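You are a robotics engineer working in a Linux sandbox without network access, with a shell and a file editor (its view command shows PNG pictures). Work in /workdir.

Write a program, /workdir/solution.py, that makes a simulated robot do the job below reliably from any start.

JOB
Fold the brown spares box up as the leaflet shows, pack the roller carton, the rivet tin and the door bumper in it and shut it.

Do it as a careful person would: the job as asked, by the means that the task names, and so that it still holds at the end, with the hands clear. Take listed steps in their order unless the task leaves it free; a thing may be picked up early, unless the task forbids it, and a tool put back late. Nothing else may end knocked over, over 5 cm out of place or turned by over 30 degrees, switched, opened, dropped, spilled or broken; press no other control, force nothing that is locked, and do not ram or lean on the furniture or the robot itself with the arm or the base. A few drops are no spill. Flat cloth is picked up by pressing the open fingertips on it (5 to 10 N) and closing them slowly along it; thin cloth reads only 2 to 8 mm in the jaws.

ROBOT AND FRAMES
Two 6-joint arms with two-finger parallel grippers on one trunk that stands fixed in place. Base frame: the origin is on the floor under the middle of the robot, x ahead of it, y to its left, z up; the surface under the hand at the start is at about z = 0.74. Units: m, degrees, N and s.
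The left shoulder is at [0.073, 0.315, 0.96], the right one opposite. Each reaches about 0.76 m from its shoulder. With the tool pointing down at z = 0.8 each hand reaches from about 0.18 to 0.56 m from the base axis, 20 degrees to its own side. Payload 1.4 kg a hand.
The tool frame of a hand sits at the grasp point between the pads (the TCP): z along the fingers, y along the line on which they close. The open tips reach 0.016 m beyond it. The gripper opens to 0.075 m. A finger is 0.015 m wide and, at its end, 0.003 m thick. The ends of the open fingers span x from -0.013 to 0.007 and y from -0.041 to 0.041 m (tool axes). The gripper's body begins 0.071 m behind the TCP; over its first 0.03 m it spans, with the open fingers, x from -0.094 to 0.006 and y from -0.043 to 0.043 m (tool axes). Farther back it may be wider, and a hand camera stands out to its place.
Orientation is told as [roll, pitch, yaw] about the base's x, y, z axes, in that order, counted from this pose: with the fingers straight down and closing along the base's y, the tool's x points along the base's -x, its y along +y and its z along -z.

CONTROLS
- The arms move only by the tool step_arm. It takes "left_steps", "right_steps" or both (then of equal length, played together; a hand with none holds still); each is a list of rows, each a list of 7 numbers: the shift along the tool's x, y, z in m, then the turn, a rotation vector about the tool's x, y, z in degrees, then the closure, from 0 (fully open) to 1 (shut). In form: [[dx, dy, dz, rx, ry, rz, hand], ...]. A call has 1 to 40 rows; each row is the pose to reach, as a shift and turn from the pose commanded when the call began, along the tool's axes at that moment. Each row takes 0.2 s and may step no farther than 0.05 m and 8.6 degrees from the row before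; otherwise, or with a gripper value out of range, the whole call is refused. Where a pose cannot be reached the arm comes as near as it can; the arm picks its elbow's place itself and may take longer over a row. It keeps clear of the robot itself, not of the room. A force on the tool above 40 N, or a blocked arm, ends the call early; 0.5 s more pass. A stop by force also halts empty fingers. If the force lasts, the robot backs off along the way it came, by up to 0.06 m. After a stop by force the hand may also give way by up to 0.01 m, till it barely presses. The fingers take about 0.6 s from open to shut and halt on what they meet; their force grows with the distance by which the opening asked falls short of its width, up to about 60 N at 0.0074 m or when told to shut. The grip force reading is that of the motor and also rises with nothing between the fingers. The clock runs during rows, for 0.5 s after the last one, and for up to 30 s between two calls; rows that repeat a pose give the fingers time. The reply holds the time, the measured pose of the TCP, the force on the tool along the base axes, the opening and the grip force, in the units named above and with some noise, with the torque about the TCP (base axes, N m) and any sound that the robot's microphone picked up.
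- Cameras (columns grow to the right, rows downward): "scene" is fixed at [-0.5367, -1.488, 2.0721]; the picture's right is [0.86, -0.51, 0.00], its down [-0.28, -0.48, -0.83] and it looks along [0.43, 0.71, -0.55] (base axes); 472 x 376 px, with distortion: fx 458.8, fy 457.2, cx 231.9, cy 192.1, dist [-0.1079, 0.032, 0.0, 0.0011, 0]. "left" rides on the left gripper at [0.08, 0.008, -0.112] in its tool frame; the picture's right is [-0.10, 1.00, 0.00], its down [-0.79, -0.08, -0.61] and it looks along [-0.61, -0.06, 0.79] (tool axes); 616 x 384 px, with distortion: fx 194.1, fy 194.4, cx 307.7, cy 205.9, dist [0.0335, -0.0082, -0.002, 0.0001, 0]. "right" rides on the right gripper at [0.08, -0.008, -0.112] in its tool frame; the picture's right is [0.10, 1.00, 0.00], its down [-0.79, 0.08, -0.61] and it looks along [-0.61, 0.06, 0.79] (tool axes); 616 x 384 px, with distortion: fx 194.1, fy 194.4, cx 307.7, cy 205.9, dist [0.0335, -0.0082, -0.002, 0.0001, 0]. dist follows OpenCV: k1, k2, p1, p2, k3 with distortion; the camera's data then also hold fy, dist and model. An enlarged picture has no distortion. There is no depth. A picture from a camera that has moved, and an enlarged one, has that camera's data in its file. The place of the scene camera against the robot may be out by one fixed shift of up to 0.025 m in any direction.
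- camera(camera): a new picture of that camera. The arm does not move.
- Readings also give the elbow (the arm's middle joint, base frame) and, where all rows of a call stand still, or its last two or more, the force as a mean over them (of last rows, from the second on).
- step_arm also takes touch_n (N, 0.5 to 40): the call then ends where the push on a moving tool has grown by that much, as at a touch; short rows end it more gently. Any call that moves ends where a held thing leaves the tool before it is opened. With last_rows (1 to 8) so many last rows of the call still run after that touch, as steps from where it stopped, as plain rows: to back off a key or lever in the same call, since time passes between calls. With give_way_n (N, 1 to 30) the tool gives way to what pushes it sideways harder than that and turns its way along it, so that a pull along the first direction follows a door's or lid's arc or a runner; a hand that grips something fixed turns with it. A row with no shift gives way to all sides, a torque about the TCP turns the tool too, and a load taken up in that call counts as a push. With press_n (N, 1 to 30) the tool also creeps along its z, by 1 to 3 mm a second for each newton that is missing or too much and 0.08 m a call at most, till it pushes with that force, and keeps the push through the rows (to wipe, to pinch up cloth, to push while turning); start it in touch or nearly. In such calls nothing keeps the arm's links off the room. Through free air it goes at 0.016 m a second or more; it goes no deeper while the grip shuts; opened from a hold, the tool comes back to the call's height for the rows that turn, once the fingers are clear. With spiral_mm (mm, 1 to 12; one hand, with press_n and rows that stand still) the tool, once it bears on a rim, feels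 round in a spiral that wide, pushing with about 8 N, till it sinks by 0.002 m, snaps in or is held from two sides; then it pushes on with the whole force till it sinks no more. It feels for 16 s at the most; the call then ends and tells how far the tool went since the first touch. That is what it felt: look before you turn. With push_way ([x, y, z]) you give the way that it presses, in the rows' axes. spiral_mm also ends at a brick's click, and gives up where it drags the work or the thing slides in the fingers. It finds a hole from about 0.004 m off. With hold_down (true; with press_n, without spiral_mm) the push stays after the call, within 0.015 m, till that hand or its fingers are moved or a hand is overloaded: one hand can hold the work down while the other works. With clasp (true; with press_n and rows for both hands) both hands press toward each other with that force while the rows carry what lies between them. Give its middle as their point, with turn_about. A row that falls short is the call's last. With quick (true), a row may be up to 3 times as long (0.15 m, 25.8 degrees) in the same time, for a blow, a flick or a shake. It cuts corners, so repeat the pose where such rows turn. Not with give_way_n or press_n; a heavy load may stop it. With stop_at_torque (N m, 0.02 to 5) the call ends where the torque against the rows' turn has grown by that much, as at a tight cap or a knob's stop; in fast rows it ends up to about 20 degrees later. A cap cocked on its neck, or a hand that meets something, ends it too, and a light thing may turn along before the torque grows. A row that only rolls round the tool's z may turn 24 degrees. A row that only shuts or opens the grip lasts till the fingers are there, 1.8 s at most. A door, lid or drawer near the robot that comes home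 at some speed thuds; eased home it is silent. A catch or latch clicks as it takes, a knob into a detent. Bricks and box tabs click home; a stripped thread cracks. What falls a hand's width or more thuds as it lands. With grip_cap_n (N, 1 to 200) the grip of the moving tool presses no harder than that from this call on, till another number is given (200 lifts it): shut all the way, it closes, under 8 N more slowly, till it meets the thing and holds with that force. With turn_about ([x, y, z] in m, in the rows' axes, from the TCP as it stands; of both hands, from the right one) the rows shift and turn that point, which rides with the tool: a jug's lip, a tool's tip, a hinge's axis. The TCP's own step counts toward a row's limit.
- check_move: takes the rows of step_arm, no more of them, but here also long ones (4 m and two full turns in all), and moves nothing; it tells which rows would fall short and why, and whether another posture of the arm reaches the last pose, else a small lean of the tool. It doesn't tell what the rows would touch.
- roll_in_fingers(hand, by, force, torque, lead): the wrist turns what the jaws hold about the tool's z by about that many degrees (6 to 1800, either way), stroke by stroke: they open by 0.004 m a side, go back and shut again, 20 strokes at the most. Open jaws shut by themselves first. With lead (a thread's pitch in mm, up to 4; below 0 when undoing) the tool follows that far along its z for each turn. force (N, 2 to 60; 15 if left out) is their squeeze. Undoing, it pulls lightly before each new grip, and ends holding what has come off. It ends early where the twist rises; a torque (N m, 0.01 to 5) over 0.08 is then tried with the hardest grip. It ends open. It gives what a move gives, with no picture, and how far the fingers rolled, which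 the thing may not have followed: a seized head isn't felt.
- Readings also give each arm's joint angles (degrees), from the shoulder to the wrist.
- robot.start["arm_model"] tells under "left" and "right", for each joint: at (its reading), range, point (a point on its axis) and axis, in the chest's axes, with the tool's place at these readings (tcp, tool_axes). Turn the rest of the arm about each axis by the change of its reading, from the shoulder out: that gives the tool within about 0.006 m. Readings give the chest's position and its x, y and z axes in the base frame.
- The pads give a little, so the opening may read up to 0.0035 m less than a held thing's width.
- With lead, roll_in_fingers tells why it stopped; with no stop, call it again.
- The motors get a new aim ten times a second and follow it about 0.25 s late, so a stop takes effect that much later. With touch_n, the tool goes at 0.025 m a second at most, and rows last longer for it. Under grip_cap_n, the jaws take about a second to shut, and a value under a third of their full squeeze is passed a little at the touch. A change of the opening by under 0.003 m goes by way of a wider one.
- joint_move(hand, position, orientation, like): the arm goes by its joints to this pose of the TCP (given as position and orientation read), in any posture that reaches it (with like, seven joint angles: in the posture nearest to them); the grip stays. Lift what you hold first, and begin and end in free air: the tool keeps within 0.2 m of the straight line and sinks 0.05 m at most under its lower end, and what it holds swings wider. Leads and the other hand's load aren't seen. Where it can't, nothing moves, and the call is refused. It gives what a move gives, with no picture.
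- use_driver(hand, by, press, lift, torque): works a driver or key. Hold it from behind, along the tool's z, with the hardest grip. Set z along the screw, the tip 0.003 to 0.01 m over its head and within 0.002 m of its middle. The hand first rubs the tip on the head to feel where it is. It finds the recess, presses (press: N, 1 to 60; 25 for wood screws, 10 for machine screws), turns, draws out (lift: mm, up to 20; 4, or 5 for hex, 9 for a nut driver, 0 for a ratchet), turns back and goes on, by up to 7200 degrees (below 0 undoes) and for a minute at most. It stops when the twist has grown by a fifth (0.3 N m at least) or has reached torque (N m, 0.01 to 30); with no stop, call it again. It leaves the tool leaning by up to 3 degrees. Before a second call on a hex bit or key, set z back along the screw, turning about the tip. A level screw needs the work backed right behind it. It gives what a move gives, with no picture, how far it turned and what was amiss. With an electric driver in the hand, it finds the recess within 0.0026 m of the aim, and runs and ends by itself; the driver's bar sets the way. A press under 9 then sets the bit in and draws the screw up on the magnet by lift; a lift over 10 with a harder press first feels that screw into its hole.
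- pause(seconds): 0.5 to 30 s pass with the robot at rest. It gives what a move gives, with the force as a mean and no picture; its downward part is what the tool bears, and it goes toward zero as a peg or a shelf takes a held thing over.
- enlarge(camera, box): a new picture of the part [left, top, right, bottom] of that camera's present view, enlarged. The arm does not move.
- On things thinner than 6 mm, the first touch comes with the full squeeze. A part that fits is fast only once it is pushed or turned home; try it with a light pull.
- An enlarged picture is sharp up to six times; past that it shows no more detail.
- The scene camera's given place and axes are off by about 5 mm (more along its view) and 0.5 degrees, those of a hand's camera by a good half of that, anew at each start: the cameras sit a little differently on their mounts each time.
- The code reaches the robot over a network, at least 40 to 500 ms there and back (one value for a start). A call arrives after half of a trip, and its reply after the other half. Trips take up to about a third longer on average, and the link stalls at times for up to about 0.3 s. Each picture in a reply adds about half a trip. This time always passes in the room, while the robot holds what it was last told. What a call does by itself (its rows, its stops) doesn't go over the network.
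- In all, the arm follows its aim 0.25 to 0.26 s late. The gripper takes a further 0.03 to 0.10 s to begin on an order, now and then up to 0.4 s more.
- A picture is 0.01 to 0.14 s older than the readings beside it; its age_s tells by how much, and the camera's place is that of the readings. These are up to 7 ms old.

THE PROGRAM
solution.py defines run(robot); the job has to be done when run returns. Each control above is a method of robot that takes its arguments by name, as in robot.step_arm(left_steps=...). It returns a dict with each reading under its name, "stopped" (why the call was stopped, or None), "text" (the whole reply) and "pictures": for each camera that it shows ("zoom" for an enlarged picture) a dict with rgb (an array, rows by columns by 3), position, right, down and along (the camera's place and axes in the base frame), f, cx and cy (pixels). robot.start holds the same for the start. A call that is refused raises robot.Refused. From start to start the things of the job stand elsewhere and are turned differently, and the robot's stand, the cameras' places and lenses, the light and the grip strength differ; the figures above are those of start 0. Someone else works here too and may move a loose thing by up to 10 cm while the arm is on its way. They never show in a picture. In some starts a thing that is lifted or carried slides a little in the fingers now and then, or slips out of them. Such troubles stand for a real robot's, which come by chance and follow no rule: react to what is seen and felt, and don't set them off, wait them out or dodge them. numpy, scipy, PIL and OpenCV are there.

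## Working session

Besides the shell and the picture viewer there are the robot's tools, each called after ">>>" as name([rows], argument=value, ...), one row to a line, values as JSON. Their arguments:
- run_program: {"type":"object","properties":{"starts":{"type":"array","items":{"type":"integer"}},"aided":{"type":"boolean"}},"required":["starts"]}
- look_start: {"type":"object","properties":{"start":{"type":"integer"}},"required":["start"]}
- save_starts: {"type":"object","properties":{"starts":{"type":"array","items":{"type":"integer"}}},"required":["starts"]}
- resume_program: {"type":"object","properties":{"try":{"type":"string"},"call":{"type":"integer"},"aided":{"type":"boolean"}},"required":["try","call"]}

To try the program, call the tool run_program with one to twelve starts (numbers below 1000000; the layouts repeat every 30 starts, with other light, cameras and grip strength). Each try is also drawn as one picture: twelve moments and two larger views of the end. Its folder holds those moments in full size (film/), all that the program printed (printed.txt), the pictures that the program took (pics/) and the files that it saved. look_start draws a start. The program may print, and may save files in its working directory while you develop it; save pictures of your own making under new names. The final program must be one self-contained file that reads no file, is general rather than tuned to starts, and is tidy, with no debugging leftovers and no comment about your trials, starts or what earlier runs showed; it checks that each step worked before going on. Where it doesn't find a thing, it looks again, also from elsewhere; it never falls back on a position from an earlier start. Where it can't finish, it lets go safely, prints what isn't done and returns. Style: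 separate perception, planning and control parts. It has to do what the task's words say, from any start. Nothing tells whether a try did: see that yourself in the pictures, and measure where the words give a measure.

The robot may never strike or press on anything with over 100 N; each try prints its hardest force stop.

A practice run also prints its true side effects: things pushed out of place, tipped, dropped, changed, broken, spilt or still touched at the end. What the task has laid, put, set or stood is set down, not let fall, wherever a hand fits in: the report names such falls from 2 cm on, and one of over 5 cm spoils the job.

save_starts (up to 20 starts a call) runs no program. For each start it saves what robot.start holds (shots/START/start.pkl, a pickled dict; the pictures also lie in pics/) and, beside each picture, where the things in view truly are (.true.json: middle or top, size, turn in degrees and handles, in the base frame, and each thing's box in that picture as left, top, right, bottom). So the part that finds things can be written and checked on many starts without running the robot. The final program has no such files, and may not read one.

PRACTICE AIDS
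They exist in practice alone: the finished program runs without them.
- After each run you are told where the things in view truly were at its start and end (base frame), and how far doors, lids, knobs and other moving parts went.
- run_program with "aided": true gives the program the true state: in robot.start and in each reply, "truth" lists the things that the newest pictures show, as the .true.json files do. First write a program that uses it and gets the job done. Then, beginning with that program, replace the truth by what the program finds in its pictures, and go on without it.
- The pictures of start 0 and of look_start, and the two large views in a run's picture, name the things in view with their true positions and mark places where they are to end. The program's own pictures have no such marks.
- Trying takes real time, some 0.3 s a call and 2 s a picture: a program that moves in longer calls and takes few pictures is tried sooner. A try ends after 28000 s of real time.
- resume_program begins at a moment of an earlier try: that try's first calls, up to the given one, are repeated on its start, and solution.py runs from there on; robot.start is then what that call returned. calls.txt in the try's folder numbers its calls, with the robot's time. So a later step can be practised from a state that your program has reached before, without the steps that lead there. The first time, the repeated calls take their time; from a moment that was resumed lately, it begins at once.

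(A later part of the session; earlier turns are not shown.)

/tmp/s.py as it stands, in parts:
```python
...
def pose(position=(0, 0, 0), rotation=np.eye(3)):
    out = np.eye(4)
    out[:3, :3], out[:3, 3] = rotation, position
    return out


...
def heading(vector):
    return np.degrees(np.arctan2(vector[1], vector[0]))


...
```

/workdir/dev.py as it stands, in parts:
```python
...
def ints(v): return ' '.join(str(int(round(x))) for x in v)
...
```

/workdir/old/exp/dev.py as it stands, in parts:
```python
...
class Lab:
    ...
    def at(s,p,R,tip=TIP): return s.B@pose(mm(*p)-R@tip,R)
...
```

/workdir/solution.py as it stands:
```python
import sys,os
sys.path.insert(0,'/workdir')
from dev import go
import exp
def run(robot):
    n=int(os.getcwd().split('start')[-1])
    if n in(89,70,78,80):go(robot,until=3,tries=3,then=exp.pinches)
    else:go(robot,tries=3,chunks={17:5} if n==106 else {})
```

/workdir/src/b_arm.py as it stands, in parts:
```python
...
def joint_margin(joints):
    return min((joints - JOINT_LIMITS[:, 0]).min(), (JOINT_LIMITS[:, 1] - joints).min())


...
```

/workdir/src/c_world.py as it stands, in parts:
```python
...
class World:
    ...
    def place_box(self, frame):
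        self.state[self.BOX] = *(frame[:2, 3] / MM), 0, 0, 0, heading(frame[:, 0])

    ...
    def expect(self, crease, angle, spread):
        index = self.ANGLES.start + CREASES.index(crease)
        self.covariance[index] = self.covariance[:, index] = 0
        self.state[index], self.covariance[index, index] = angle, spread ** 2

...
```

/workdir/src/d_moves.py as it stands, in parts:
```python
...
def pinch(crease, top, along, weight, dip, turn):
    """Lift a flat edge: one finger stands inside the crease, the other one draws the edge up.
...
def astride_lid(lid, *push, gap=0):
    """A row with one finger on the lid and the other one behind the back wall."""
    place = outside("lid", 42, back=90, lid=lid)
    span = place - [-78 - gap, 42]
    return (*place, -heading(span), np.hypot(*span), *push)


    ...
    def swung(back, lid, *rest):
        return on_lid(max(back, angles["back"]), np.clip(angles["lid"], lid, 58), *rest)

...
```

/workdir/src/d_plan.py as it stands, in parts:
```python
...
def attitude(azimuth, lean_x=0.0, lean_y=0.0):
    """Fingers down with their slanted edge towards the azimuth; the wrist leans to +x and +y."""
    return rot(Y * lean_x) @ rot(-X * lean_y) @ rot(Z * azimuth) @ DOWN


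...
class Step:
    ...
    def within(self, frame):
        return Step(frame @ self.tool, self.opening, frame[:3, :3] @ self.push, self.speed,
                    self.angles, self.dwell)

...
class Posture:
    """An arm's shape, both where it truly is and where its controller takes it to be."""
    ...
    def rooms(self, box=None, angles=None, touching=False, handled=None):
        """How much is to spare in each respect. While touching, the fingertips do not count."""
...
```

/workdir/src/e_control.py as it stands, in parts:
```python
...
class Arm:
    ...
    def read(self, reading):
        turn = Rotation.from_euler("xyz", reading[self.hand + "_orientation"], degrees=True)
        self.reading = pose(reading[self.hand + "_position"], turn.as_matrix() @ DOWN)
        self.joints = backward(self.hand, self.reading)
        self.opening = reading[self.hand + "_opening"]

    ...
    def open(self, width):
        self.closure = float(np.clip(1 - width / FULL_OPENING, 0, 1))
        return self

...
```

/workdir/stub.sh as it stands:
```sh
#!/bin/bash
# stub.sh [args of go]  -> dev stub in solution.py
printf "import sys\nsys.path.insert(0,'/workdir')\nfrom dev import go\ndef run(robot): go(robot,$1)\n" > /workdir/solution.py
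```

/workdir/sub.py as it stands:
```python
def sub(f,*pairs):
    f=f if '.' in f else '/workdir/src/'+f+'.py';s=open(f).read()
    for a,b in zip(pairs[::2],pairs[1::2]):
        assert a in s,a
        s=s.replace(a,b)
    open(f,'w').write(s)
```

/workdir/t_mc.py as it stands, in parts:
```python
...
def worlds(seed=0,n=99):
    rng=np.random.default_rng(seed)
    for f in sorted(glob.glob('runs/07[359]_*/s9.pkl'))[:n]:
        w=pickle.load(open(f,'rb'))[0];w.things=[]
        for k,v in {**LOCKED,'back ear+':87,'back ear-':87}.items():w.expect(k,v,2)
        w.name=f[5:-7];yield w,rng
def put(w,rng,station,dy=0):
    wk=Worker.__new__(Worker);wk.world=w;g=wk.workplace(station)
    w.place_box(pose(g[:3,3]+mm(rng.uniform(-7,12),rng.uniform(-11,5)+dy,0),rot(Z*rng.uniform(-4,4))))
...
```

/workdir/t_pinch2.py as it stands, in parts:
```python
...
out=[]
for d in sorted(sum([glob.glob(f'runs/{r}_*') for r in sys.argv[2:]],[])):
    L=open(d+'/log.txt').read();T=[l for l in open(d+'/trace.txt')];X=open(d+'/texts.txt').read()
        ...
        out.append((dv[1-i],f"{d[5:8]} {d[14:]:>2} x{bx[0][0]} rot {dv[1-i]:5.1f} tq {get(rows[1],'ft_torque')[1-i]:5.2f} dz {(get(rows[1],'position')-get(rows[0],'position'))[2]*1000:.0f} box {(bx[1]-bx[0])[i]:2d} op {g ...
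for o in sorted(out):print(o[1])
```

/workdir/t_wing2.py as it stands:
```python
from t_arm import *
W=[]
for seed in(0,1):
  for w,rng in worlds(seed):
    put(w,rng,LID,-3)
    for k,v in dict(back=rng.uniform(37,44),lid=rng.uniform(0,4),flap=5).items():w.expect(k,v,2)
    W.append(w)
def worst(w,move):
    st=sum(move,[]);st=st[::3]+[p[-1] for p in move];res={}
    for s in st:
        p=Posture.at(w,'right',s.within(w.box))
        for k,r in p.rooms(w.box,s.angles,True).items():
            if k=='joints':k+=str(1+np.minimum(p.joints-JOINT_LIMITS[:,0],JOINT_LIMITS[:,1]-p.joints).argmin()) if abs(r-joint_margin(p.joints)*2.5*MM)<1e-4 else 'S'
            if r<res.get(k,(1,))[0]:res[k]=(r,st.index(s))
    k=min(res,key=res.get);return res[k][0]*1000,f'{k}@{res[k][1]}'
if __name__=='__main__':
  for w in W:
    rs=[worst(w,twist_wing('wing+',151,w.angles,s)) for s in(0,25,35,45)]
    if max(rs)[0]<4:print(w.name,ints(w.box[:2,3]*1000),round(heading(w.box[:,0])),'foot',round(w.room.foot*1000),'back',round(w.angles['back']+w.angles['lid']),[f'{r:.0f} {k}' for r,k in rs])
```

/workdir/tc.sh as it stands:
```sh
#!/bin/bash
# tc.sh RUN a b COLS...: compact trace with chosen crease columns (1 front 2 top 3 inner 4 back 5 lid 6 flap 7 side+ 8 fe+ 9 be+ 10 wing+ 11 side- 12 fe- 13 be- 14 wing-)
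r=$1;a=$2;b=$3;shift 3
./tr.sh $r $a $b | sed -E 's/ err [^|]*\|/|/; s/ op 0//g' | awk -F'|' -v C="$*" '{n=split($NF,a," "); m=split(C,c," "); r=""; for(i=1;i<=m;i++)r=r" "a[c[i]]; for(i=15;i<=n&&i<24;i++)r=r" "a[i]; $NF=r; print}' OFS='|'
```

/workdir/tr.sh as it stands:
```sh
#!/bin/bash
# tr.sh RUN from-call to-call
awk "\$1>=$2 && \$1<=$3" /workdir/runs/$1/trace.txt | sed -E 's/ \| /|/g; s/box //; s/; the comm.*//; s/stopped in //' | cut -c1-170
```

```bash
cd /workdir; cat > t_pinch4.py <<'EOF'
from t_wing2 import worst,ints
from t_mc import *
import collections
def worst(w,hand,move):
    st=sum(move,[]);st=st[::2]+[p[-1] for p in move];res={}
    for s in st:
        p=Posture.at(w,hand,s.within(w.box))
        for k,r in p.rooms(w.box,s.angles,True).items():
            if k=='joints':k+=str(1+np.minimum(p.joints-JOINT_LIMITS[:,0],JOINT_LIMITS[:,1]-p.joints).argmin()) if abs(r-joint_margin(p.joints)*2.5*MM)<1e-4 else 'S'
            if r<res.get(k,(1,))[0]:res[k]=(r,st.index(s))
    k=min(res,key=res.get);return round(res[k][0]*1000),f'{k}@{res[k][1]}'
W=list(worlds(3))
for crease,daz in[('side+',(0,-3,-5)),('side-',(0,-3)),('inner',(0,3)),('flap',(0,-3))]:
  way=PINCHES[crease]
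  for w,rng in W:
    for k in CREASES:w.expect(k,0,1)
    put(w,rng,way.station,3)
  for d in daz:
   for dl in(0,2,-2):
    att=np.add(way.attitude,(d,*dl*np.abs(PANELS[crease].axis[:2])))
    r=sorted(worst(w,way.hand,pinch(crease,way.angle,way.along,20,way.dip,attitude(*att))) for w,_ in W)
    print(crease,att,r[:4],r[16])
EOF
python t_pinch4.py
```

```text
side+ [90.  0. -6.] [(2, 'jointsS@0'), (5, 'jointsS@0'), (5, 'jointsS@0'), (5, 'jointsS@0')] (12, 'jointsS@0')
side+ [90.  0. -4.] [(-3, 'jointsS@0'), (1, 'jointsS@0'), (1, 'jointsS@0'), (1, 'jointsS@0')] (8, 'jointsS@0')
side+ [90.  0. -8.] [(6, 'jointsS@0'), (9, 'jointsS@0'), (9, 'room@2'), (10, 'jointsS@0')] (16, 'jointsS@0')
side+ [87.  0. -6.] [(0, 'jointsS@0'), (3, 'jointsS@0'), (4, 'jointsS@0'), (4, 'jointsS@0')] (10, 'jointsS@0')
side+ [87.  0. -4.] [(-5, 'jointsS@0'), (-1, 'jointsS@0'), (-1, 'jointsS@0'), (-1, 'jointsS@0')] (6, 'jointsS@0')
side+ [87.  0. -8.] [(4, 'jointsS@0'), (6, 'room@2'), (7, 'jointsS@0'), (8, 'jointsS@0')] (15, 'jointsS@0')
side+ [85.  0. -6.] [(-1, 'jointsS@0'), (2, 'jointsS@0'), (2, 'jointsS@0'), (2, 'jointsS@0')] (9, 'jointsS@0')
side+ [85.  0. -4.] [(-11, 'joints4@0'), (-3, 'jointsS@0'), (-3, 'jointsS@0'), (-3, 'jointsS@0')] (5, 'jointsS@0')
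side+ [85.  0. -8.] [(3, 'jointsS@0'), (4, 'room@2'), (6, 'jointsS@0'), (6, 'room@2')] (13, 'jointsS@0')
side- [-90.   0.  10.] [(21, 'platform@3'), (22, 'platform@3'), (24, 'platform@3'), (25, 'platform@3')] (37, 'platform@3')
side- [-90.   0.  12.] [(19, 'platform@3'), (20, 'platform@3'), (22, 'platform@3'), (23, 'platform@3')] (36, 'platform@0')
side- [-90.   0.   8.] [(23, 'platform@3'), (23, 'platform@3'), (26, 'platform@3'), (27, 'platform@3')] (38, 'platform@0')
side- [-93.   0.  10.] [(17, 'platform@3'), (17, 'platform@3'), (19, 'platform@3'), (20, 'platform@3')] (32, 'platform@3')
side- [-93.   0.  12.] [(15, 'platform@3'), (16, 'platform@3'), (18, 'platform@3'), (18, 'platform@3')] (31, 'platform@3')
side- [-93.   0.   8.] [(19, 'platform@3'), (19, 'platform@3'), (21, 'platform@3'), (22, 'platform@3')] (34, 'platform@0')
inner [ 0. -3.  0.] [(24, 'joints4@8'), (30, 'joints4@8'), (31, 'joints4@8'), (33, 'joints4@8')] (38, 'table@7')
inner [ 0. -1.  0.] [(18, 'joints4@8'), (23, 'joints4@8'), (25, 'joints4@8'), (27, 'joints4@8')] (35, 'joints4@8')
inner [ 0. -5.  0.] [(30, 'joints4@8'), (33, 'platform@2'), (36, 'joints4@8'), (37, 'joints4@8')] (38, 'table@7')
inner [ 3. -3.  0.] [(24, 'joints4@8'), (30, 'joints4@8'), (31, 'joints4@8'), (33, 'joints4@8')] (38, 'table@7')
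inner [ 3. -1.  0.] [(18, 'joints4@8'), (24, 'joints4@8'), (25, 'joints4@8'), (28, 'joints4@8')] (35, 'joints4@8')
inner [ 3. -5.  0.] [(30, 'joints4@8'), (34, 'platform@2'), (36, 'joints4@8'), (37, 'joints4@8')] (39, 'table@7')
flap [ 0. -3.  0.] [(42, 'table@7'), (42, 'table@7'), (42, 'table@7'), (42, 'table@7')] (42, 'table@7')
flap [ 0. -1.  0.] [(42, 'table@7'), (42, 'table@7'), (42, 'table@7'), (42, 'table@7')] (42, 'table@7')
flap [ 0. -5.  0.] [(39, 'platform@2'), (42, 'table@7'), (42, 'table@7'), (42, 'table@7')] (42, 'table@7')
flap [-3. -3.  0.] [(42, 'table@7'), (42, 'table@7'), (42, 'table@7'), (42, 'table@7')] (42, 'table@7')
flap [-3. -1.  0.] [(42, 'table@7'), (42, 'table@7'), (42, 'table@7'), (42, 'table@7')] (42, 'table@7')
flap [-3. -5.  0.] [(39, 'platform@2'), (42, 'table@7'), (42, 'table@7'), (42, 'table@7')] (42, 'table@7')
```

```bash
cd /workdir && python - <<'EOF'
from sub import sub
sub('f_task','(90, 0, -6), angle=30, along=-30','(88, 0, -3), angle=30, along=-58','(-90, 0, 10), angle=31','(-91, 0, 8), angle=31','Pinch("right", LID, (0, -3, 0)','Pinch("right", LID, (-2, -3, 0)','(7, *4 * np.abs(PANELS[crease].axis[:2]))','(0, *2 * np.abs(PANELS[crease].axis[:2]))',
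'# A flat edge is first pinched up by one hand. Attitudes are the liked ones, and places are in mm.','# A flat edge is first pinched up by one hand, turned so that the lower corner of a fingertip\n# meets the edge. Attitudes are the liked ones, and places are in mm.')
EOF
sed -i "s/for crease,daz in.*/for crease,daz in[('side+',(0,)),('side-',(0,))]:/" t_pinch4.py; python t_pinch4.py; python - <<'EOF'
import sys;sys.argv=['x']
exec(open('/workdir/t_pinch4.py').read().split('W=list')[0])
for r in('081_start89','081_start119'):
    w=pickle.load(open(f'runs/{r}/s3.pkl','rb'))[0]
    for dx in(0,8):
        w.place_box(pose(X*dx*MM)@w.box);print(ints(w.box[:2,3]*1000),round(heading(w.box[:,0]),1),[worst(w,'right',pinch('side+',30,-58,20,1.5,attitude(88,0,l))) for l in(-1,-3,-5)])
EOF
for s in 108 118 106 120 121; do grep -c '' runs/081_start$s/log.txt; grep '^# ' runs/081_start$s/log.txt | sed -E 's/ [0-9]+ t[0-9]+//' | sort | uniq -c | awk '$1>1' | tr -s ' ' | tr '\n' ';'; grep '!!' runs/081_start$s/log.txt; done
```

```text
side+ [88.  0. -3.] [(6, 'room@2'), (7, 'jointsS@0'), (8, 'room@2'), (10, 'jointsS@0')] (18, 'jointsS@0')
side+ [88.  0. -1.] [(4, 'jointsS@0'), (5, 'room@2'), (7, 'jointsS@0'), (7, 'room@2')] (14, 'jointsS@0')
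side+ [88.  0. -5.] [(7, 'room@2'), (8, 'room@2'), (11, 'jointsS@0'), (14, 'jointsS@0')] (21, 'jointsS@0')
side- [-91.   0.   8.] [(21, 'platform@3'), (22, 'platform@3'), (24, 'platform@3'), (25, 'platform@3')] (37, 'platform@0')
side- [-91.   0.  10.] [(20, 'platform@3'), (20, 'platform@3'), (22, 'platform@3'), (23, 'platform@3')] (35, 'platform@3')
side- [-91.   0.   6.] [(24, 'platform@3'), (24, 'platform@3'), (26, 'platform@3'), (27, 'platform@3')] (37, 'platform@3')
223
 2 # moving the rivet tin aside; 2 # moving the roller carton aside; 6 # sliding the box;222
 2 # moving the door bumper aside; 7 # sliding the box;217
 2 # lifting the edge of the side+; 2 # moving the door bumper aside; 6 # sliding the box;246
 6 # lifting the edge of the side+; 2 # moving the door bumper aside; 8 # sliding the box;228
 4 # lifting the edge of the side+; 2 # moving the door bumper aside; 7 # sliding the box;Traceback (most recent call last):
  File "<stdin>", line 4, in <module>
FileNotFoundError: [Errno 2] No such file or directory: 'runs/081_start89/s3.pkl'
```

```bash
cd /workdir && a=$(grep '^## s17' runs/081_start106/log.txt | cut -d' ' -f4); ./tc.sh 081_start106 $((a+4)) $((a+42)) 4 5 6; for s in 108 118 120 121; do a=$(grep '^## s17' runs/081_start$s/log.txt | cut -d' ' -f4); ./tc.sh 081_start$s $((a+4)) $((a+11)) 4 5 6 | awk -F'|' '{printf "%s:%s;", $(NF-1), $NF}'; echo; done
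```

```text
326 r -46 -376 224 ln 2|379 76 -0| 37 0 60
327 r 3 -285 112 ln -32|379 76 -0| 37 0 60
328 r 1 -228 60 ln -65|379 76 -0| 37 0 60
331 l 2 104 50 ln 45|r 1 -173 59 ln -65|379 78 -0| 39 0 60
332 l 3 77 40 ln 44|r 2 -171 60 ln -65|379 91 0| 40 0 60
333 l 3 78 40 ln 44|r 1 -141 72 op 6 ln -58|379 85 0| 52 1 60
334 l 2 78 41 ln 44|r 1 -111 85 op 15 ln -50|379 83 0| 72 2 60
335 l 2 78 41 ln 44|r 0 -82 76 op 39 ln -45|379 83 0| 90 13 60
336 l 1 77 41 ln 44|r 1 -72 65 op 48 ln -42|379 83 0| 90 38 60
337 l 1 77 41 ln 44|r 0 -71 58 op 53 ln -44|379 83 0| 90 48 60
338 l 1 110 51 ln 49|r 0 -70 57 op 54 ln -44|379 83 -0| 90 50 60
339 l 2 117 89 ln 48|r 0 -70 56 op 54 ln -44|379 84 -0| 90 50 60
340 l 1 111 130 ln 46|r 0 -70 56 op 54 ln -44|379 84 0| 90 50 60
341 l 1 110 139 ln 45|r 0 -70 56 op 54 ln -44|379 84 0| 90 50 60
342 l 2 60 137 ln 45|r 0 -70 56 op 54 ln -44|379 84 0| 90 50 60
343 l 2 70 117 ln 45|r 1 -72 52 op 54 ln -43|379 83 0| 90 56 68
344 l 2 72 95 ln 45|r -1 -71 50 op 52 ln -43|379 83 0| 90 63 77
345 l 2 64 83 ln 45|r -1 -68 50 op 52 ln -42|379 83 -0| 90 66 96
346 l 1 55 79 ln 45|r -1 -62 53 op 52 ln -42|379 83 0| 89 68 111
347 l 2 56 69 ln 45|r -1 -59 54 op 50 ln -37|379 84 0| 86 74 109
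348 l 0 59 59 ln 45|r -1 -58 53 op 48 ln -31|379 84 0| 87 79 107
349 l 1 79 64 ln 45|r 0 -58 52 op 48 ln -31|379 84 -0| 87 80 94
350 l 0 95 112 ln 42|r -1 -58 52 op 48 ln -31|379 84 0| 87 80 94
351 l 1 40 104 ln 25|r 0 -58 52 op 48 ln -31|379 84 0| 87 80 94
352 l 2 44 65 ln 25|r -1 -56 49 op 48 ln -24|379 84 0| 87 88 90
353 l 1 45 54 ln 25|r 0 -56 46 op 47 ln -21|379 84 -0| 88 93 86
354 l 1 46 50 ln 24|r 0 -55 45 op 46 ln -20|379 84 0| 88 94 86
355 l 1 46 50 ln 24|379 84 0| 88 94 86
356 l 1 46 50 ln 24|379 84 0| 88 94 86
357 l 1 46 50 ln 24|379 84 0| 88 94 86
358 l 1 46 50 ln 24|379 84 0| 88 94 86
359 l 1 46 50 ln 24|379 84 0| 88 94 86
360 l 1 46 50 ln 24|379 84 0| 88 94 86
361 l 1 46 50 ln 24|379 84 0| 88 94 86
362 l 1 46 50 ln 24|379 84 0| 88 94 86
363 l 1 46 51 ln 25|r 1 -57 46 op 46 ln -20|379 84 0| 88 94 86
364 l 1 45 51 ln 25|r 3 -82 76 op 55 ln -22|379 84 0| 88 94 85
374 94 0: 38 0 62;373 100 0: 90 53 62;373 100 0: 90 53 62;373 99 0: 87 80 102;374 100 -0: 89 94 86;374 100 -0: 89 94 86;
343 74 0: 37 0 62;342 79 -0: 90 52 62;342 79 -0: 90 52 62;342 79 0: 89 74 107;343 80 0: 88 94 86;343 80 0: 88 94 86;
372 70 1: 39 0 60;371 76 0: 90 53 60;371 76 0: 90 53 60;371 75 0: 88 78 105;371 76 0: 89 94 86;371 76 0: 89 94 86;
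372 72 0: 38 0 62;371 77 -1: 90 53 62;371 77 -0: 90 53 62;370 74 0: 88 80 100;370 76 0: 88 94 84;370 76 0: 88 94 84;
```

```bash
cd /workdir && sed -i 's/for o in sorted(out):/for o in out:/' t_pinch2.py && sed -i "s#glob.glob(f'runs/{r}_\*')#glob.glob(f'runs/{r}*')#" t_pinch2.py && python t_pinch2.py side+ 081_start10 081_start118 081_start12; python t_pinch2.py side- 081_start10 081_start118 081_start12; python t_pinch2.py inner 081_start1; python t_pinch2.py flap 081_start10 081_start118 081_start12;  a=$(grep '^## s3' runs/081_start121/log.txt | cut -d' ' -f4); ./tc.sh 081_start121 $a $((a+24)) 7 | grep ' r '
```

```text
081 106 x382 rot   0.0 tq  0.38 dz -37 box  2 op 60.1 g 11 -> op 10 a7
081 106 x379 rot  -1.9 tq  0.21 dz -33 box  4 op 52.6 g 7 -> op 50 a29
081 108 x367 rot  -0.9 tq  0.14 dz -33 box  1 op 62.2 g 10 -> op 58 a27
081 118 x345 rot  -0.6 tq  0.14 dz -35 box  3 op 61.3 g 9 -> op 60 a26
081 120 x368 rot  -0.7 tq  0.45 dz -32 box  2 op 63.4 g 14 -> op 25 a0
081 120 x372 rot  -1.0 tq  0.16 dz -33 box  3 op 58.8 g 8 -> op 20 a0
081 120 x373 rot   0.2 tq  0.58 dz -34 box  1 op 64.7 g 11 -> op 0 a1
081 120 x367 rot  -2.0 tq  0.00 dz -31 box  2 op 48.9 g 5 -> op 0 a0
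081 120 x361 rot  -1.2 tq  0.47 dz -34 box  3 op 61.5 g 12 -> op 38 a5
081 120 x361 rot  -0.8 tq  0.11 dz -35 box  2 op 59.8 g 9 -> op 54 a30
081 121 x370 rot  -0.9 tq  0.42 dz -35 box  2 op 65.2 g 9 -> op 27 a0
081 121 x369 rot  -1.8 tq  0.45 dz -33 box  3 op 52.6 g 8 -> op 11 a1
081 121 x363 rot   0.0 tq  0.27 dz -35 box  2 op 64.6 g 9 -> op 10 a2
081 121 x365 rot  -2.5 tq  0.01 dz -31 box  2 op 45.4 g 9 -> op 45 a20
081 106 x399 rot   1.2 tq -0.23 dz -32 box -3 op 62.8 g 8 -> op 59 a28
081 108 x391 rot  -0.6 tq -0.81 dz -35 box -1 op 63.3 g 15 -> op 60 a30
081 118 x378 rot   1.3 tq -0.39 dz -29 box -3 op 61.5 g 10 -> op 60 a27
081 120 x391 rot  -0.3 tq -0.56 dz -34 box -1 op 64.0 g 7 -> op 57 a28
081 121 x392 rot  -1.6 tq -0.97 dz -33 box -1 op 66.8 g 8 -> op 63 a32
081 106 x382 rot   0.2 tq -0.15 dz -31 box  5 op 58.1 g 11 -> op 53 a24
081 108 x367 rot  -0.9 tq  0.29 dz -33 box  4 op 57.9 g 13 -> op 53 a26
081 118 x345 rot   0.3 tq -0.39 dz -30 box  3 op 58.6 g 13 -> op 52 a29
081 119 x353 rot   0.6 tq -0.31 dz -35 box  4 op 57.8 g 14 -> op 53 a23
081 120 x369 rot   0.7 tq -0.42 dz -32 box  4 op 58.4 g 15 -> op 53 a27
081 121 x370 rot   0.5 tq -0.42 dz -31 box  3 op 58.7 g 15 -> op 53 a26
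081 106 x379 rot  -0.9 tq  0.30 dz -33 box -4 op 57.7 g 11 -> op 23 a13
081 108 x373 rot   0.9 tq -0.18 dz -33 box -3 op 56.9 g 13 -> op 47 a35
081 118 x342 rot  -0.8 tq  0.41 dz -34 box -4 op 57.8 g 14 -> op 46 a34
081 120 x373 rot  -0.8 tq  0.37 dz -32 box -3 op 57.3 g 8 -> op 44 a33
081 121 x372 rot  -1.0 tq  0.26 dz -33 box -4 op 56.3 g 14 -> op 4 a9
89 r 115 -31 32 op 75 ln -6|370 -9 -0| 0
91 r 116 -29 2 op 65 ln -5|372 -9 -0| 0
92 r 96 -28 8 op 27 ln -7|372 -10 -1| 0
93 r 118 -27 54 op 75 ln -6|369 -10 -1| 0
96 r 118 -28 30 op 75 ln -8|369 -10 -1| 0
98 r 123 -28 2 op 53 ln -8|372 -10 -1| 0
99 r 103 -29 6 op 11 ln -8|369 -14 -0| 1
100 r 124 -26 53 op 75 ln -8|363 -16 -0| 1
103 r 119 -27 32 op 75 ln -6|363 -16 -0| 1
105 r 115 -25 1 op 65 ln -6|365 -15 -0| 1
106 r 90 -26 5 op 10 ln -7|368 -16 -0| 2
107 r 116 -26 54 op 75 ln -6|365 -17 -1| 2
110 r 117 -30 28 op 75 ln -6|365 -17 -1| 2
```

```bash
cd /workdir && python - <<'EOF'
from sub import sub
sub('f_task','"hand station attitude angle along dip squeeze"','"hand station attitude angle along squeeze"','angle=44, along=0, dip=0, ','angle=44, along=0, ','along=-58, dip=1.5, ','along=-58, ','along=30, dip=1, ','along=30, ','angle=38, along=0, dip=0, ','angle=38, along=0, ',
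'[(20, 0), (18, 1.5), (18, -1), (17, 3), (17, 0)]','[(20, 0), (18, -1), (19, 0.8), (17, 0)]',
'''            weight, deeper = next(variations)
            pinching = partial(pinch, crease, way.angle, way.along, weight, way.dip + deeper)
''','''            pinching = partial(pinch, crease, way.angle, way.along, *next(weights_and_dips))
''','variations = itertools.cycle','weights_and_dips = itertools.cycle')
sub('d_moves','''    That outer finger aims below the table by the dip, so that it cannot pass over the edge.
''','''    That outer finger aims below the table by the dip.
''','''    swing = [swung(70, 20, 47, -48, 15, 1.6), swung(90, 30, 45, -45, 45), swung(90, 48, 43, -42, 50),
             astride_lid(AJAR, 1.5, -4.5, gap=3)]
    lean, behind = (np.interp(slope, [30, 60], ends) for ends in ([-68, -55], [85, 36 * sin(slope)]))
    back = [(y - behind, z - 25 * min(cos(slope), 0), lean, 0, 0, 0),
            *[(y, z, lean, 0, 0, 0)] * 2, *swing, *[LID_AJAR[1]] * 2]
''','''    lean, behind = (np.interp(slope, [30, 60], ends) for ends in ([-68, -55], [85, 36 * sin(slope)]))
    swing = [(y, z, lean, 0, 0, 0), swung(70, 20, 47, -48, 15, 1.6), swung(90, 30, 45, -45, 45),
             swung(90, 48, 43, -42, 50), astride_lid(AJAR, 1.5, -4.5, gap=3)]
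    back = [*[(y - behind, z - 25 * min(cos(slope), 0), lean, 0, 0, 0)] * 3, *swing, *[LID_AJAR[1]] * 2]
''')
EOF
cat src/c_world.py
```

```text
from c_vision import *  # build: drop
import itertools


def _edge_samples():
    """Points along the cut edges of the flat blank: panel number, place, outward direction."""
    owners, places, outwards = [], [], []
    for number, panel in enumerate(PANELS.values()):
        for a, b in zip(panel.outline, np.roll(panel.outline, -1, 0)):
            count = int(np.linalg.norm(b - a) / (4 * MM))
            outward = unit(b - a)[::-1] * [1, -1]
            for point in np.linspace(a, b, count + 1)[1:-1]:
                beyond = np.array([point + outward * 0.5 * MM])
                if not any(inside_outline(other.outline, beyond)[0] for other in PANELS.values()):
                    owners.append(number)
                    places.append([*point, BOARD / 2])
                    outwards.append([*outward, 0])
    return np.array(owners), np.array(places), np.array(outwards)


def _hangs_on(name, crease):
    return name is not None and (name == crease or _hangs_on(PANELS[name].parent, crease))


EDGE_OWNER, EDGE_PLACE, EDGE_OUTWARD = _edge_samples()
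HANGS_ON = np.array([[_hangs_on(name, crease) for crease in CREASES] for name in PANELS])


def raised(name, frame):
    return apply(frame, PANEL_BLOCKS[list(PANELS).index(name)])[:, 2].max() > 7 * MM


class Edges:
    """The cut edges of the box that a picture should show, and where it does show them."""

    def __init__(self, view, camera, box, angles, balls):
        frames = fold(angles)
        stack = np.array([box @ frames[name] for name in PANELS])[EDGE_OWNER]
        middle = np.einsum("nij,nj->ni", stack[:, :3, :3], EDGE_PLACE) + stack[:, :3, 3]
        outward = np.einsum("nij,nj->ni", stack[:, :3, :3], EDGE_OUTWARD)
        eye, back = camera[:3, 3], inverse(camera)
        face = stack[:, :3, 2] * np.sign(((eye - middle) * stack[:, :3, 2]).sum(1))[:, None]
        rim_shows = ((eye - middle) * outward).sum(1) > 0
        points = middle + face * BOARD * np.where(rim_shows, 0.2, 0.5)[:, None]
        pixels, normal = view.across(apply(back, points), np.cross(face, outward) @ camera[:3, :3],
                                     outward @ camera[:3, :3])

        def hit(offset):
            rays = apply(camera, view.rays(pixels + normal * offset) * apply(back, points)[:, 2:])
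            return first_hit(frames, apply(inverse(box), eye), apply(inverse(box), rays))

        keep = view.shows(apply(back, points), 6) & ~hidden_by(balls, eye, points, 2 * MM)
        keep &= (np.abs(hit(-3) - 1) < 0.1) & np.isinf(hit(2.5)) & np.isinf(hit(5))
        self.owner = EDGE_OWNER[keep]
        self.points, self.pixels, self.normal = points[keep], pixels[keep], normal[keep]
        self.view, self.back = view, back
        self.flat = np.einsum("nji,nj->ni", stack[keep, :3, :3], self.points - stack[keep, :3, 3])

    def search(self, reach):
        """How far outward each edge really is (px), or nan."""
        steps = np.arange(-reach - 3, reach + 3.01, 0.5)
        colours = self.view.colours(self.pixels[:, None] + self.normal[:, None] * steps[:, None])
        brown, warm = brownness(colours), colours[..., 0] - colours[..., 2]
        drop = (brown[:, :-12] - brown[:, 12:] > 0.5) * (warm[:, 4:-8] - warm[:, 8:-4])
        best = (drop * (1 - 0.4 * np.abs(steps[6:-6]) / reach)).argmax(1).clip(1, drop.shape[1] - 2)
        a, b, c = (drop[np.arange(len(best)), best + k] for k in (-1, 0, 1))
        offset = steps[best + 6] + np.clip(0.25 * (a - c) / np.minimum(a - 2 * b + c, -1e-3), -1, 1)
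        return np.where((b > 8) & (a > 0) & (c > 0), offset, np.nan)

    def gradient(self):
        """Pixels outward for each metre that a point moves along the base's axes."""
        moved = self.view.project(apply(self.back, self.points[:, None] + np.eye(3) * 1e-4))
        return ((moved - self.pixels[:, None]) * self.normal[:, None]).sum(-1) / 1e-4


class World:
    """What is known: the arms' errors, the box's pose and its creases, with their covariance."""

    ERRORS = {"left": slice(0, 17), "right": slice(23, 40)}
    SLACK = {"left": slice(17, 23), "right": slice(40, 46)}
    BOX, ANGLES = slice(46, 52), slice(52, 66)
    SLACK_SPREAD = np.array([0.1, 0.08, 0.1, 0.2, 0.2, 0.3])

    def __init__(self, things):
        self.things = things
        self.forget_all()

    def forget_all(self):
        self.state = np.zeros(66)
        spread = np.full(66, 0.3)
        for hand in HANDS:
            self.state[self.ERRORS[hand]] = ERROR_MEAN
            spread[self.ERRORS[hand]], spread[self.SLACK[hand]] = ERROR_SPREAD, self.SLACK_SPREAD
        spread[self.BOX] = 50, 50, 0.2, 0.1, 0.1, 10
        self.covariance = np.diag(spread ** 2)
        self.mount, self.cast, self.seen_from = {}, dict.fromkeys(HANDS, 1), {}
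        self.room = None

    # ---- reading the state

    @property
    def box(self):
        x, y, z, roll, pitch, yaw = self.state[self.BOX]
        return pose(mm(x, y, z) + Z * TABLE_Z, rot([roll, pitch, 0]) @ rot(Z * yaw))

    @property
    def angles(self):
        return dict(zip(CREASES, self.state[self.ANGLES]))

    def tool(self, hand, joints):
        return true_pose(hand, joints + self.state[self.SLACK[hand]], self.state[self.ERRORS[hand]])

    def camera(self, view):
        return self.tool(view.hand, view.joints) @ self.mount[view.hand]

    def canvas(self, view):
        return Canvas(view, self.camera(view), self.arms_in(view))

    def joints_for(self, hand, tool):
        joints = backward(hand, tool)
        for _ in range(3):
            joints = backward(hand, tool @ inverse(self.tool(hand, joints)) @ forward(hand, joints))
        return joints

    def others(self, thing=None):
        return [other for other in self.things if other is not thing and other.frame is not None]

    def ground(self, place):
        """The height of what lies flat at this place: the table, or board on it."""
        local = apply(inverse(self.box), place)[None, :2]
        covered = any(inside_outline(PANELS[name].outline, local)[0]
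                      for name, frame in fold(self.angles).items() if not raised(name, frame))
        return TABLE_Z + BOARD * covered

    # ---- what the hands have done

    def place_box(self, frame):
        self.state[self.BOX] = *(frame[:2, 3] / MM), 0, 0, 0, heading(frame[:, 0])

    def loosen_box(self, shift, turn):
        self.covariance[self.BOX, self.BOX] += np.diag([shift / MM, shift / MM, 0, 0, 0, turn]) ** 2

    def expect(self, crease, angle, spread):
        index = self.ANGLES.start + CREASES.index(crease)
        self.covariance[index] = self.covariance[:, index] = 0
        self.state[index], self.covariance[index, index] = angle, spread ** 2

    def forget_slack(self, hand, joints):
        moved = np.abs(joints - self.seen_from.get(hand, joints)).max()
        kept, part = 0.9 * np.exp(-moved / 15), self.SLACK[hand]
        self.state[part] *= kept
        self.covariance[part] *= kept
        self.covariance[:, part] *= kept
        self.covariance[part, part] += np.diag(self.SLACK_SPREAD ** 2) * (1 - kept ** 2)
        self.seen_from[hand] = joints

    # ---- what the cameras show

    def observe(self, view, guess=None):
        """Fit the state to a picture. Gives the share of the expected edges that it shows, if there are many."""
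        self.forget_slack(view.hand, view.joints)
        prior, firmness = self.state.copy(), np.linalg.inv(self.covariance)
        twists = self._camera_twists(view)
        reach = agreeing = None
        for turn in range(8):
            camera = self.camera(view)
            edges = Edges(view, camera, self.box, self.angles, self.arms_in(view))
            if len(edges.points) < 15:
                break
            slopes = self._slopes(edges, camera, twists)
            if reach is None:
                reach = np.clip(3 * np.sqrt((slopes @ self.covariance * slopes).sum(1).max()), 6, 24)
            if guess is not None and turn < 2:
                moved = apply(guess @ inverse(self.box), edges.points)
                offsets = ((view.project(moved) - edges.pixels) * edges.normal).sum(1)
                weights = np.full(len(offsets), 0.05)
            else:
                offsets = edges.search(reach)
                agreeing = (np.abs(offsets) < 1).mean()
                weights = np.nan_to_num(1 / (1 + (offsets / max(reach / 5, 0.6)) ** 2))
                reach = max(3, round(reach * 0.6))
            information = firmness + slopes.T * weights @ slopes
            pull = slopes.T @ np.nan_to_num(weights * offsets) + firmness @ (prior - self.state)
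            self.state += np.linalg.solve(information, pull)
        self.last = edges, (offsets if agreeing is not None else [])  # build: drop
        if agreeing is None or agreeing < 0.4:
            self.state = prior
        else:
            self.covariance = np.linalg.inv(information)
        return agreeing if len(edges.points) > 55 else None

    def arms_in(self, view):
        """The parts of the arms that may hide something from this camera."""
        parts = []
        for hand, (joints, opening) in view.arms.items():
            other = hand != view.hand
            parts += [hand_balls(self.tool(hand, joints), opening, camera=other)]
            parts += [arm_balls(hand, joints)] * other
        return np.vstack(parts)

    def _camera_twists(self, view):
        """Shift and turn (radians) of the camera for each unit of the state."""
        twists, camera = np.zeros((len(self.state), 6)), self.camera(view)
        for index in range(self.ERRORS[view.hand].start, self.SLACK[view.hand].stop):
            self.state[index] += 0.01
            moved = self.camera(view)
            self.state[index] -= 0.01
            twists[index] = *(moved - camera)[:3, 3], *np.radians(rotvec(moved @ inverse(camera)))
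        return twists / 0.01

    def _slopes(self, edges, camera, twists):
        """Pixels that each edge point moves outward for each unit of the state."""
        gradient, box = edges.gradient(), self.box

        def moments(point):
            return np.cross(edges.points - point, gradient)

        slopes = -np.hstack([gradient, moments(camera[:3, 3])]) @ twists.T
        slopes[:, self.BOX] = np.hstack([gradient * MM, np.radians(moments(box[:3, 3]))])
        frames = fold(self.angles)
        for k, crease in enumerate(CREASES):
            frame, panel = box @ frames[crease], PANELS[crease]
            turning = np.radians(moments(apply(frame, panel.pivot)) @ frame[:3, :3] @ panel.axis)
            slopes[:, self.ANGLES.start + k] = turning * HANGS_ON[edges.owner, k]
        return slopes


class Chart:
    """A picture laid out on a level plane, as seen from above. Rows run along x, columns along y."""

    def __init__(self, view, camera, corner, size, cell, height=TABLE_Z):
        self.corner, self.cell = np.asarray(corner, float), cell
        cells = np.stack(np.indices(np.round(np.array(size) / cell).astype(int)), -1)
        self.places = np.dstack([self.corner + cells * cell, np.full(cells.shape[:2], height)])
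        local = apply(inverse(camera), self.places)
        self.seen = view.shows(local)
        self.rgb = view.colours(view.project(local))


def find_blank(view, camera):
    """Where the flat blank lies if the camera is where it seems to be, and how well it fits."""
    chart = Chart(view, camera, (-0.25, -0.9), (1.3, 1.8), 5 * MM)
    light = chart.rgb.mean(-1)
    telling = chart.seen & (light > 0.55 * np.median(light[chart.seen]))
    evidence = ((2 * brownness(chart.rgb) - 1) * telling).astype(np.float32)
    half, best = 72, (0.0, None)
    for yaw in range(-180, 180, 4):
        shape = np.zeros((2 * half + 1,) * 2, np.float32)
        for panel in PANELS.values():
            corners = panel.outline @ rot(Z * yaw)[:2, :2].T / chart.cell + half
            cv2.fillPoly(shape, [np.round(corners[:, ::-1]).astype(np.int32)], 1.0)
        template = 2 * shape - cv2.dilate(shape, np.ones((13, 13), np.uint8))
        fit = cv2.matchTemplate(evidence, template / np.abs(template).sum(), cv2.TM_CCORR)
        row, column = np.unravel_index(fit.argmax(), fit.shape)
        if fit.max() > best[0]:
            best = fit.max(), pose(chart.places[row + half, column + half], rot(Z * yaw))
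    return best


PANEL_CORNERS = {name: np.array([[x, y, z] for x, y in panel.outline for z in (MM / 2, BOARD - MM / 2)])
                 for name, panel in PANELS.items()}


class BoxMatch:
    """Tells how well a box of any pose and folding would explain a view."""

    def __init__(self, canvas):
        self.canvas = canvas
        self.board = ((2 * brownness(canvas.rgb) - 1) * canvas.open).astype(np.float32)
        down, right = np.gradient(np.log(canvas.rgb + 20), axis=(0, 1))
        products = np.dstack([(a * b).mean(-1) for a in (right, down) for b in (right, down)])
        self.contrast = cv2.GaussianBlur(products, (0, 0), 1.5).reshape(*canvas.open.shape, 2, 2)

    def area(self, box, angles):
        """The board-coloured pixels that the box would cover, less the others."""
        frames = fold(angles)
        return self.canvas.total(self.board, [apply(box @ frames[name], corners)
                                              for name, corners in PANEL_CORNERS.items()])

    def rims(self, box, angles):
        """The pixels along the cut edges in sight that show a line, less the others."""
        frames, canvas = fold(angles), self.canvas
        stack = np.array([frames[name] for name in PANELS])[EDGE_OWNER]
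        points = np.einsum("nij,nj->ni", stack[:, :3, :3], EDGE_PLACE) + stack[:, :3, 3]
        along = np.einsum("nij,nj->ni", stack[:, :3, :3], np.cross(EDGE_OUTWARD, Z)) * 2 * MM
        keep = first_hit(frames, apply(inverse(box), canvas.camera[:3, 3]), points) > 0.99
        keep &= canvas.view.shows(apply(canvas.back @ box, points))
        a, b = (canvas.pixels(apply(canvas.back @ box, (points + s * along)[keep])) for s in (-1, 1))
        columns, rows = np.clip(np.round((a + b) / 2), 0, canvas.view.size - 1).astype(int).T
        normal = unit(b - a)[:, ::-1] * [1, -1]
        strength = np.sqrt(np.einsum("ni,nij,nj->n", normal, self.contrast[rows, columns], normal) + 1e-9)
        drawn = np.zeros_like(self.board)
        for start, end, value in zip(a.round(), b.round(), np.minimum(strength / 0.05, 1) - 0.5):
            cv2.line(drawn, tuple(map(int, start)), tuple(map(int, end)), float(value), 4)
        return drawn[canvas.open].sum()

    def score(self, box, angles):
        return self.area(box, angles) + 2.5 * self.rims(box, angles)


def search_pose(world, matches, spread):
    """Put the box where it covers most of the board in these views, starting out this far apart."""
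    def placed(x):
        return world.box @ pose([*x[:2], 0], rot(Z * x[2]))

    def area(x):
        return sum(match.area(placed(x), angles) for match in matches)

    angles = world.angles
    starts = {(x * spread, y * spread, 0.0) for x in (-1, 0, 1) for y in (-1, 0, 1)}
    peaks = [climb(area, start, (8 * MM, 8 * MM, 4), 3) for start in starts]
    world.place_box(placed(max(peaks, key=lambda peak: peak[0])[1]))


def search_angles(world, matches, creases):
    """Set these creases to the angles that best explain the views."""
    def score(values):
        angles = {**expected, **dict(zip(creases, values))}
        surprise = np.minimum(np.abs(values - start), 30).sum()
        return sum(match.score(box, angles) for match in matches) - 3 * surprise

    if not creases:
        return
    box, expected = world.box, world.angles
    start = np.array([expected[crease] for crease in creases])
    grid = itertools.product(range(0, 111, (3, 8, 14)[len(creases) - 1]), repeat=len(creases))
    likeliest = sorted(map(np.array, grid), key=score)[-3:]
    peaks = [climb(score, values, [4.0] * len(creases), 2) for values in [start] + likeliest]
    for crease, angle in zip(creases, max(peaks, key=lambda peak: peak[0])[1]):
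        world.expect(crease, angle, 3)


def fit_blank(world, views):
    """Find the flat blank. Tells whether both hands have seen it."""
    finds = sorted([(*find_blank(view, world.camera(view)), world.camera(view), view) for view in views],
                   key=lambda find: -find[0])
    finds, hands = [find for find in finds if find[0] > 0.4], set()
    for _, blank, camera, view in finds:
        if not hands:
            world.place_box(blank)
        if (world.observe(view, inverse(camera) @ blank) or 0) > 0.5:
            hands.add(view.hand)
    return len(hands) == 2


def colour_cast(world, views):
    """By what a camera multiplies red, green and blue, to judge by the flat blank."""
    panels = [apply(world.box, PANEL_CORNERS[name]) for name in ("floor", "lid")]
    colours = np.vstack([canvas.rgb[canvas.open & (canvas.cover(panels) > 0)] + 1
                         for canvas in map(world.canvas, views)])
    return np.median(colours / colours.mean(1, keepdims=True), axis=0) / BOARD_COLOUR


def fit_box(world, views, creases, spread=0.0):
    """Find the box near where it was, and the angles of these creases. Tells whether that worked."""
    matches = [BoxMatch(world.canvas(view)) for view in views]
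    before = world.state.copy(), world.covariance.copy()
    if spread:
        search_pose(world, matches, spread)
    search_angles(world, matches, creases)
    search_pose(world, matches, 0.0)
    search_angles(world, matches, creases)
    world.loosen_box(5 * MM, 2)
    if max([world.observe(view) or 0 for view in views], default=0) > 0.55:
        return True
    world.state, world.covariance = before
    return False
```

```bash
cd /workdir && cat src/a_geometry.py build.py
```

```text
import cv2
import numpy as np
from scipy.spatial.transform import Rotation

# ======================================================================================
# Geometry: poses are 4 x 4 matrices, lengths in m, angles in degrees
# ======================================================================================

MM = 0.001
X, Y, Z = np.eye(3)
DOWN = np.diag([-1.0, 1.0, -1.0])
HANDS = ("left", "right")
TABLE_Z = 0.74


class Trouble(Exception):
    """A step did not work."""


def unit(v):
    v = np.asarray(v, float)
    return v / np.maximum(np.linalg.norm(v, axis=-1, keepdims=True), 1e-12)


def mm(*values):
    return np.array(values, float) * MM


def sin(degrees):
    return np.sin(np.radians(degrees))


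def cos(degrees):
    return np.cos(np.radians(degrees))


def wrap(degrees, period=360.0):
    return (degrees + period / 2) % period - period / 2


def rot(vector):
    """Rotation matrix of a rotation vector in degrees."""
    return cv2.Rodrigues(np.radians(np.asarray(vector, float)))[0]


def rotvec(matrix):
    return Rotation.from_matrix(matrix[:3, :3]).as_rotvec(degrees=True)


def pose(position=(0, 0, 0), rotation=np.eye(3)):
    out = np.eye(4)
    out[:3, :3], out[:3, 3] = rotation, position
    return out


def inverse(frame):
    return pose(-frame[:3, :3].T @ frame[:3, 3], frame[:3, :3].T)


def apply(frame, points):
    return np.asarray(points) @ frame[:3, :3].T + frame[:3, 3]


def about(point, vector):
    """The motion that turns by a rotation vector about a point."""
    turn = rot(vector)
    return pose(point - turn @ point, turn)


def blend(a, b, share):
    turn = rot(rotvec(inverse(a) @ b) * share)
    return pose(a[:3, 3] + (b[:3, 3] - a[:3, 3]) * share, a[:3, :3] @ turn)


def difference(a, b):
    """How far two poses are apart, and by how much they are turned against each other."""
    return np.linalg.norm((a - b)[:3, 3]), np.linalg.norm(rotvec(inverse(a) @ b))


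def other_hand(hand):
    return HANDS[hand == "left"]


def heading(vector):
    return np.degrees(np.arctan2(vector[1], vector[0]))


# ======================================================================================
# Model of the box. Its frame lies on the table under the middle of the floor panel,
# y towards the front wall, z up. Outlines are those of the flat blank, in mm.
# ======================================================================================

BOARD = 2.8 * MM


class Panel:
    """A rigid piece of the blank that hangs on its parent by a crease."""

    def __init__(self, parent, pivot, outward, outline):
        self.parent = parent
        self.pivot = np.append(mm(*pivot), BOARD / 2)
        self.outward = np.asarray(outward, float)
        self.axis = np.cross(self.outward, Z)
        self.outline = np.array(outline, float) * MM
        if cv2.contourArea(self.outline.astype(np.float32), oriented=True) < 0:
            self.outline = self.outline[::-1]


def _blank():
    def both(half):
        return half + [(-x, y) for x, y in reversed(half)]

    def mirrored(points, sx, sy=1):
        return [(sx * x, sy * y) for x, y in points]

    side = [(91.5, -73), (144, -73), (144, 73), (91.5, 73)]
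    ear = [(94.6, 73), (142.4, 73), (142.4, 113.5), (132.5, 133), (94.6, 133)]
    wing = [(87, 136), (95, 137.5), (106, 144), (116, 157), (124, 170), (132, 186),
            (132, 249.5), (87, 267.5)]
    inner = [(88.3, 136.3), (85.5, 186), (68, 186), (67, 189), (35, 189), (34, 186)]
    panels = {
        "floor": Panel(None, (0, 0), Y, both([(91.5, -76.5), (91.5, 76.5)])),
        "front": Panel("floor", (0, 76.5), Y, both([(91, 76.5), (93, 84), (93, 129)])),
        "top": Panel("front", (0, 129), Y, both([(88.5, 129), (88.3, 136.3)])),
        "inner": Panel("top", (0, 136.3), Y, both(inner)),
        "back": Panel("floor", (0, -76.5), -Y, both([(91.5, -76.5), (91.5, -130)])),
        "lid": Panel("back", (0, -130), -Y, both([(87, -130), (87, -273)])),
        "flap": Panel("lid", (0, -273), -Y, both([(83, -273), (71, -318)])),
    }
    for tag, s in (("+", 1), ("-", -1)):
        panels["side" + tag] = Panel("floor", (s * 91.5, 0), s * X, mirrored(side, s))
        panels["front ear" + tag] = Panel("side" + tag, (s * 118.5, 73), Y, mirrored(ear, s))
        panels["back ear" + tag] = Panel("side" + tag, (s * 118.5, -73), -Y, mirrored(ear, s, -1))
        panels["wing" + tag] = Panel("lid", (s * 87, -201.5), s * X, mirrored(wing, s, -1))
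    return panels


PANELS = _blank()
CREASES = [name for name, panel in PANELS.items() if panel.parent]


def fold(angles):
    """For each panel, the motion that takes it from the flat blank to these crease angles."""
    frames = {"floor": np.eye(4)}
    for name in CREASES:
        panel = PANELS[name]
        frames[name] = frames[panel.parent] @ about(panel.pivot, panel.axis * angles.get(name, 0.0))
    return frames


def inside_outline(outline, points):
    x, y = points[:, :1], points[:, 1:2]
    (x0, y0), (x1, y1) = outline.T, np.roll(outline, -1, 0).T
    crossing = x0 + (y - y0) * (x1 - x0) / np.where(y1 == y0, 1.0, y1 - y0)
    return (((y0 > y) != (y1 > y)) & (x < crossing)).sum(1) % 2 == 1


def first_hit(frames, eye, targets):
    """Where the rays from the eye first meet the board: 1 is at the target, inf is nowhere."""
    nearest = np.full(len(targets), np.inf)
    for name, panel in PANELS.items():
        back = inverse(frames[name])
        start = apply(back, eye)
        ways = apply(back, targets) - start
        share = (BOARD / 2 - start[2]) / np.where(ways[:, 2] == 0, 1e-12, ways[:, 2])
        hit = (share > 0) & inside_outline(panel.outline, start + ways * share[:, None])
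        nearest = np.where(hit, np.minimum(nearest, share), nearest)
    return nearest


PANEL_BLOCKS = np.array([[[*panel.outline.min(0), 0], [*panel.outline.max(0), BOARD]]
                         for panel in PANELS.values()])
"""concatenates src/ into one self-contained file: python build.py [out]"""
import re,sys
HEAD='''"""Folds the brown spares box, packs three things in it and shuts it.

Parts, in this order: geometry and models, perception, planning, control, and the task itself.
"""

import itertools
import re
from collections import namedtuple
from contextlib import suppress
from functools import partial

import cv2
import numpy as np
from scipy.optimize import least_squares
from scipy.spatial.distance import cdist
from scipy.spatial.transform import Rotation
'''
parts=[]
for n in 'a_geometry b_arm c_vision c_world c_things d_plan d_moves e_control f_task'.split():
    out=[]
    for l in open(f'/workdir/src/{n}.py'):
        if '# build: drop' in l:continue
        if re.match(r'(import|from) ',l):assert l in HEAD,l;continue
        out.append(l)
    parts.append(''.join(out).strip('\n'))
text=HEAD+'\n'+'\n\n\n'.join(parts)+'\n';compile(text,'solution.py','exec')
open(sys.argv[1] if sys.argv[1:] else '/workdir/solution.py','w').write(text);print(text.count('\n'),'lines')
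```

```bash
cd /workdir && (python dry.py 26 28 > d1.txt 2>&1 &) ; python dry.py 29 20 > d2.txt 2>&1; sleep 25; cat d1.txt d2.txt; ./stub.sh "tries=4"
```

```text
26 cpu 56 s 540 calls 209 pics 110 {'sliding the box': 4} {}
28 cpu 58 s 577 calls 218 pics 114 {'sliding the box': 4} {}
folding the wing+: the hands have no room to work
29 cpu 56 s 574 calls 218 pics 116 {'sliding the box': 4} {}
20 cpu 47 s 558 calls 211 pics 110 {'sliding the box': 4} {}
```

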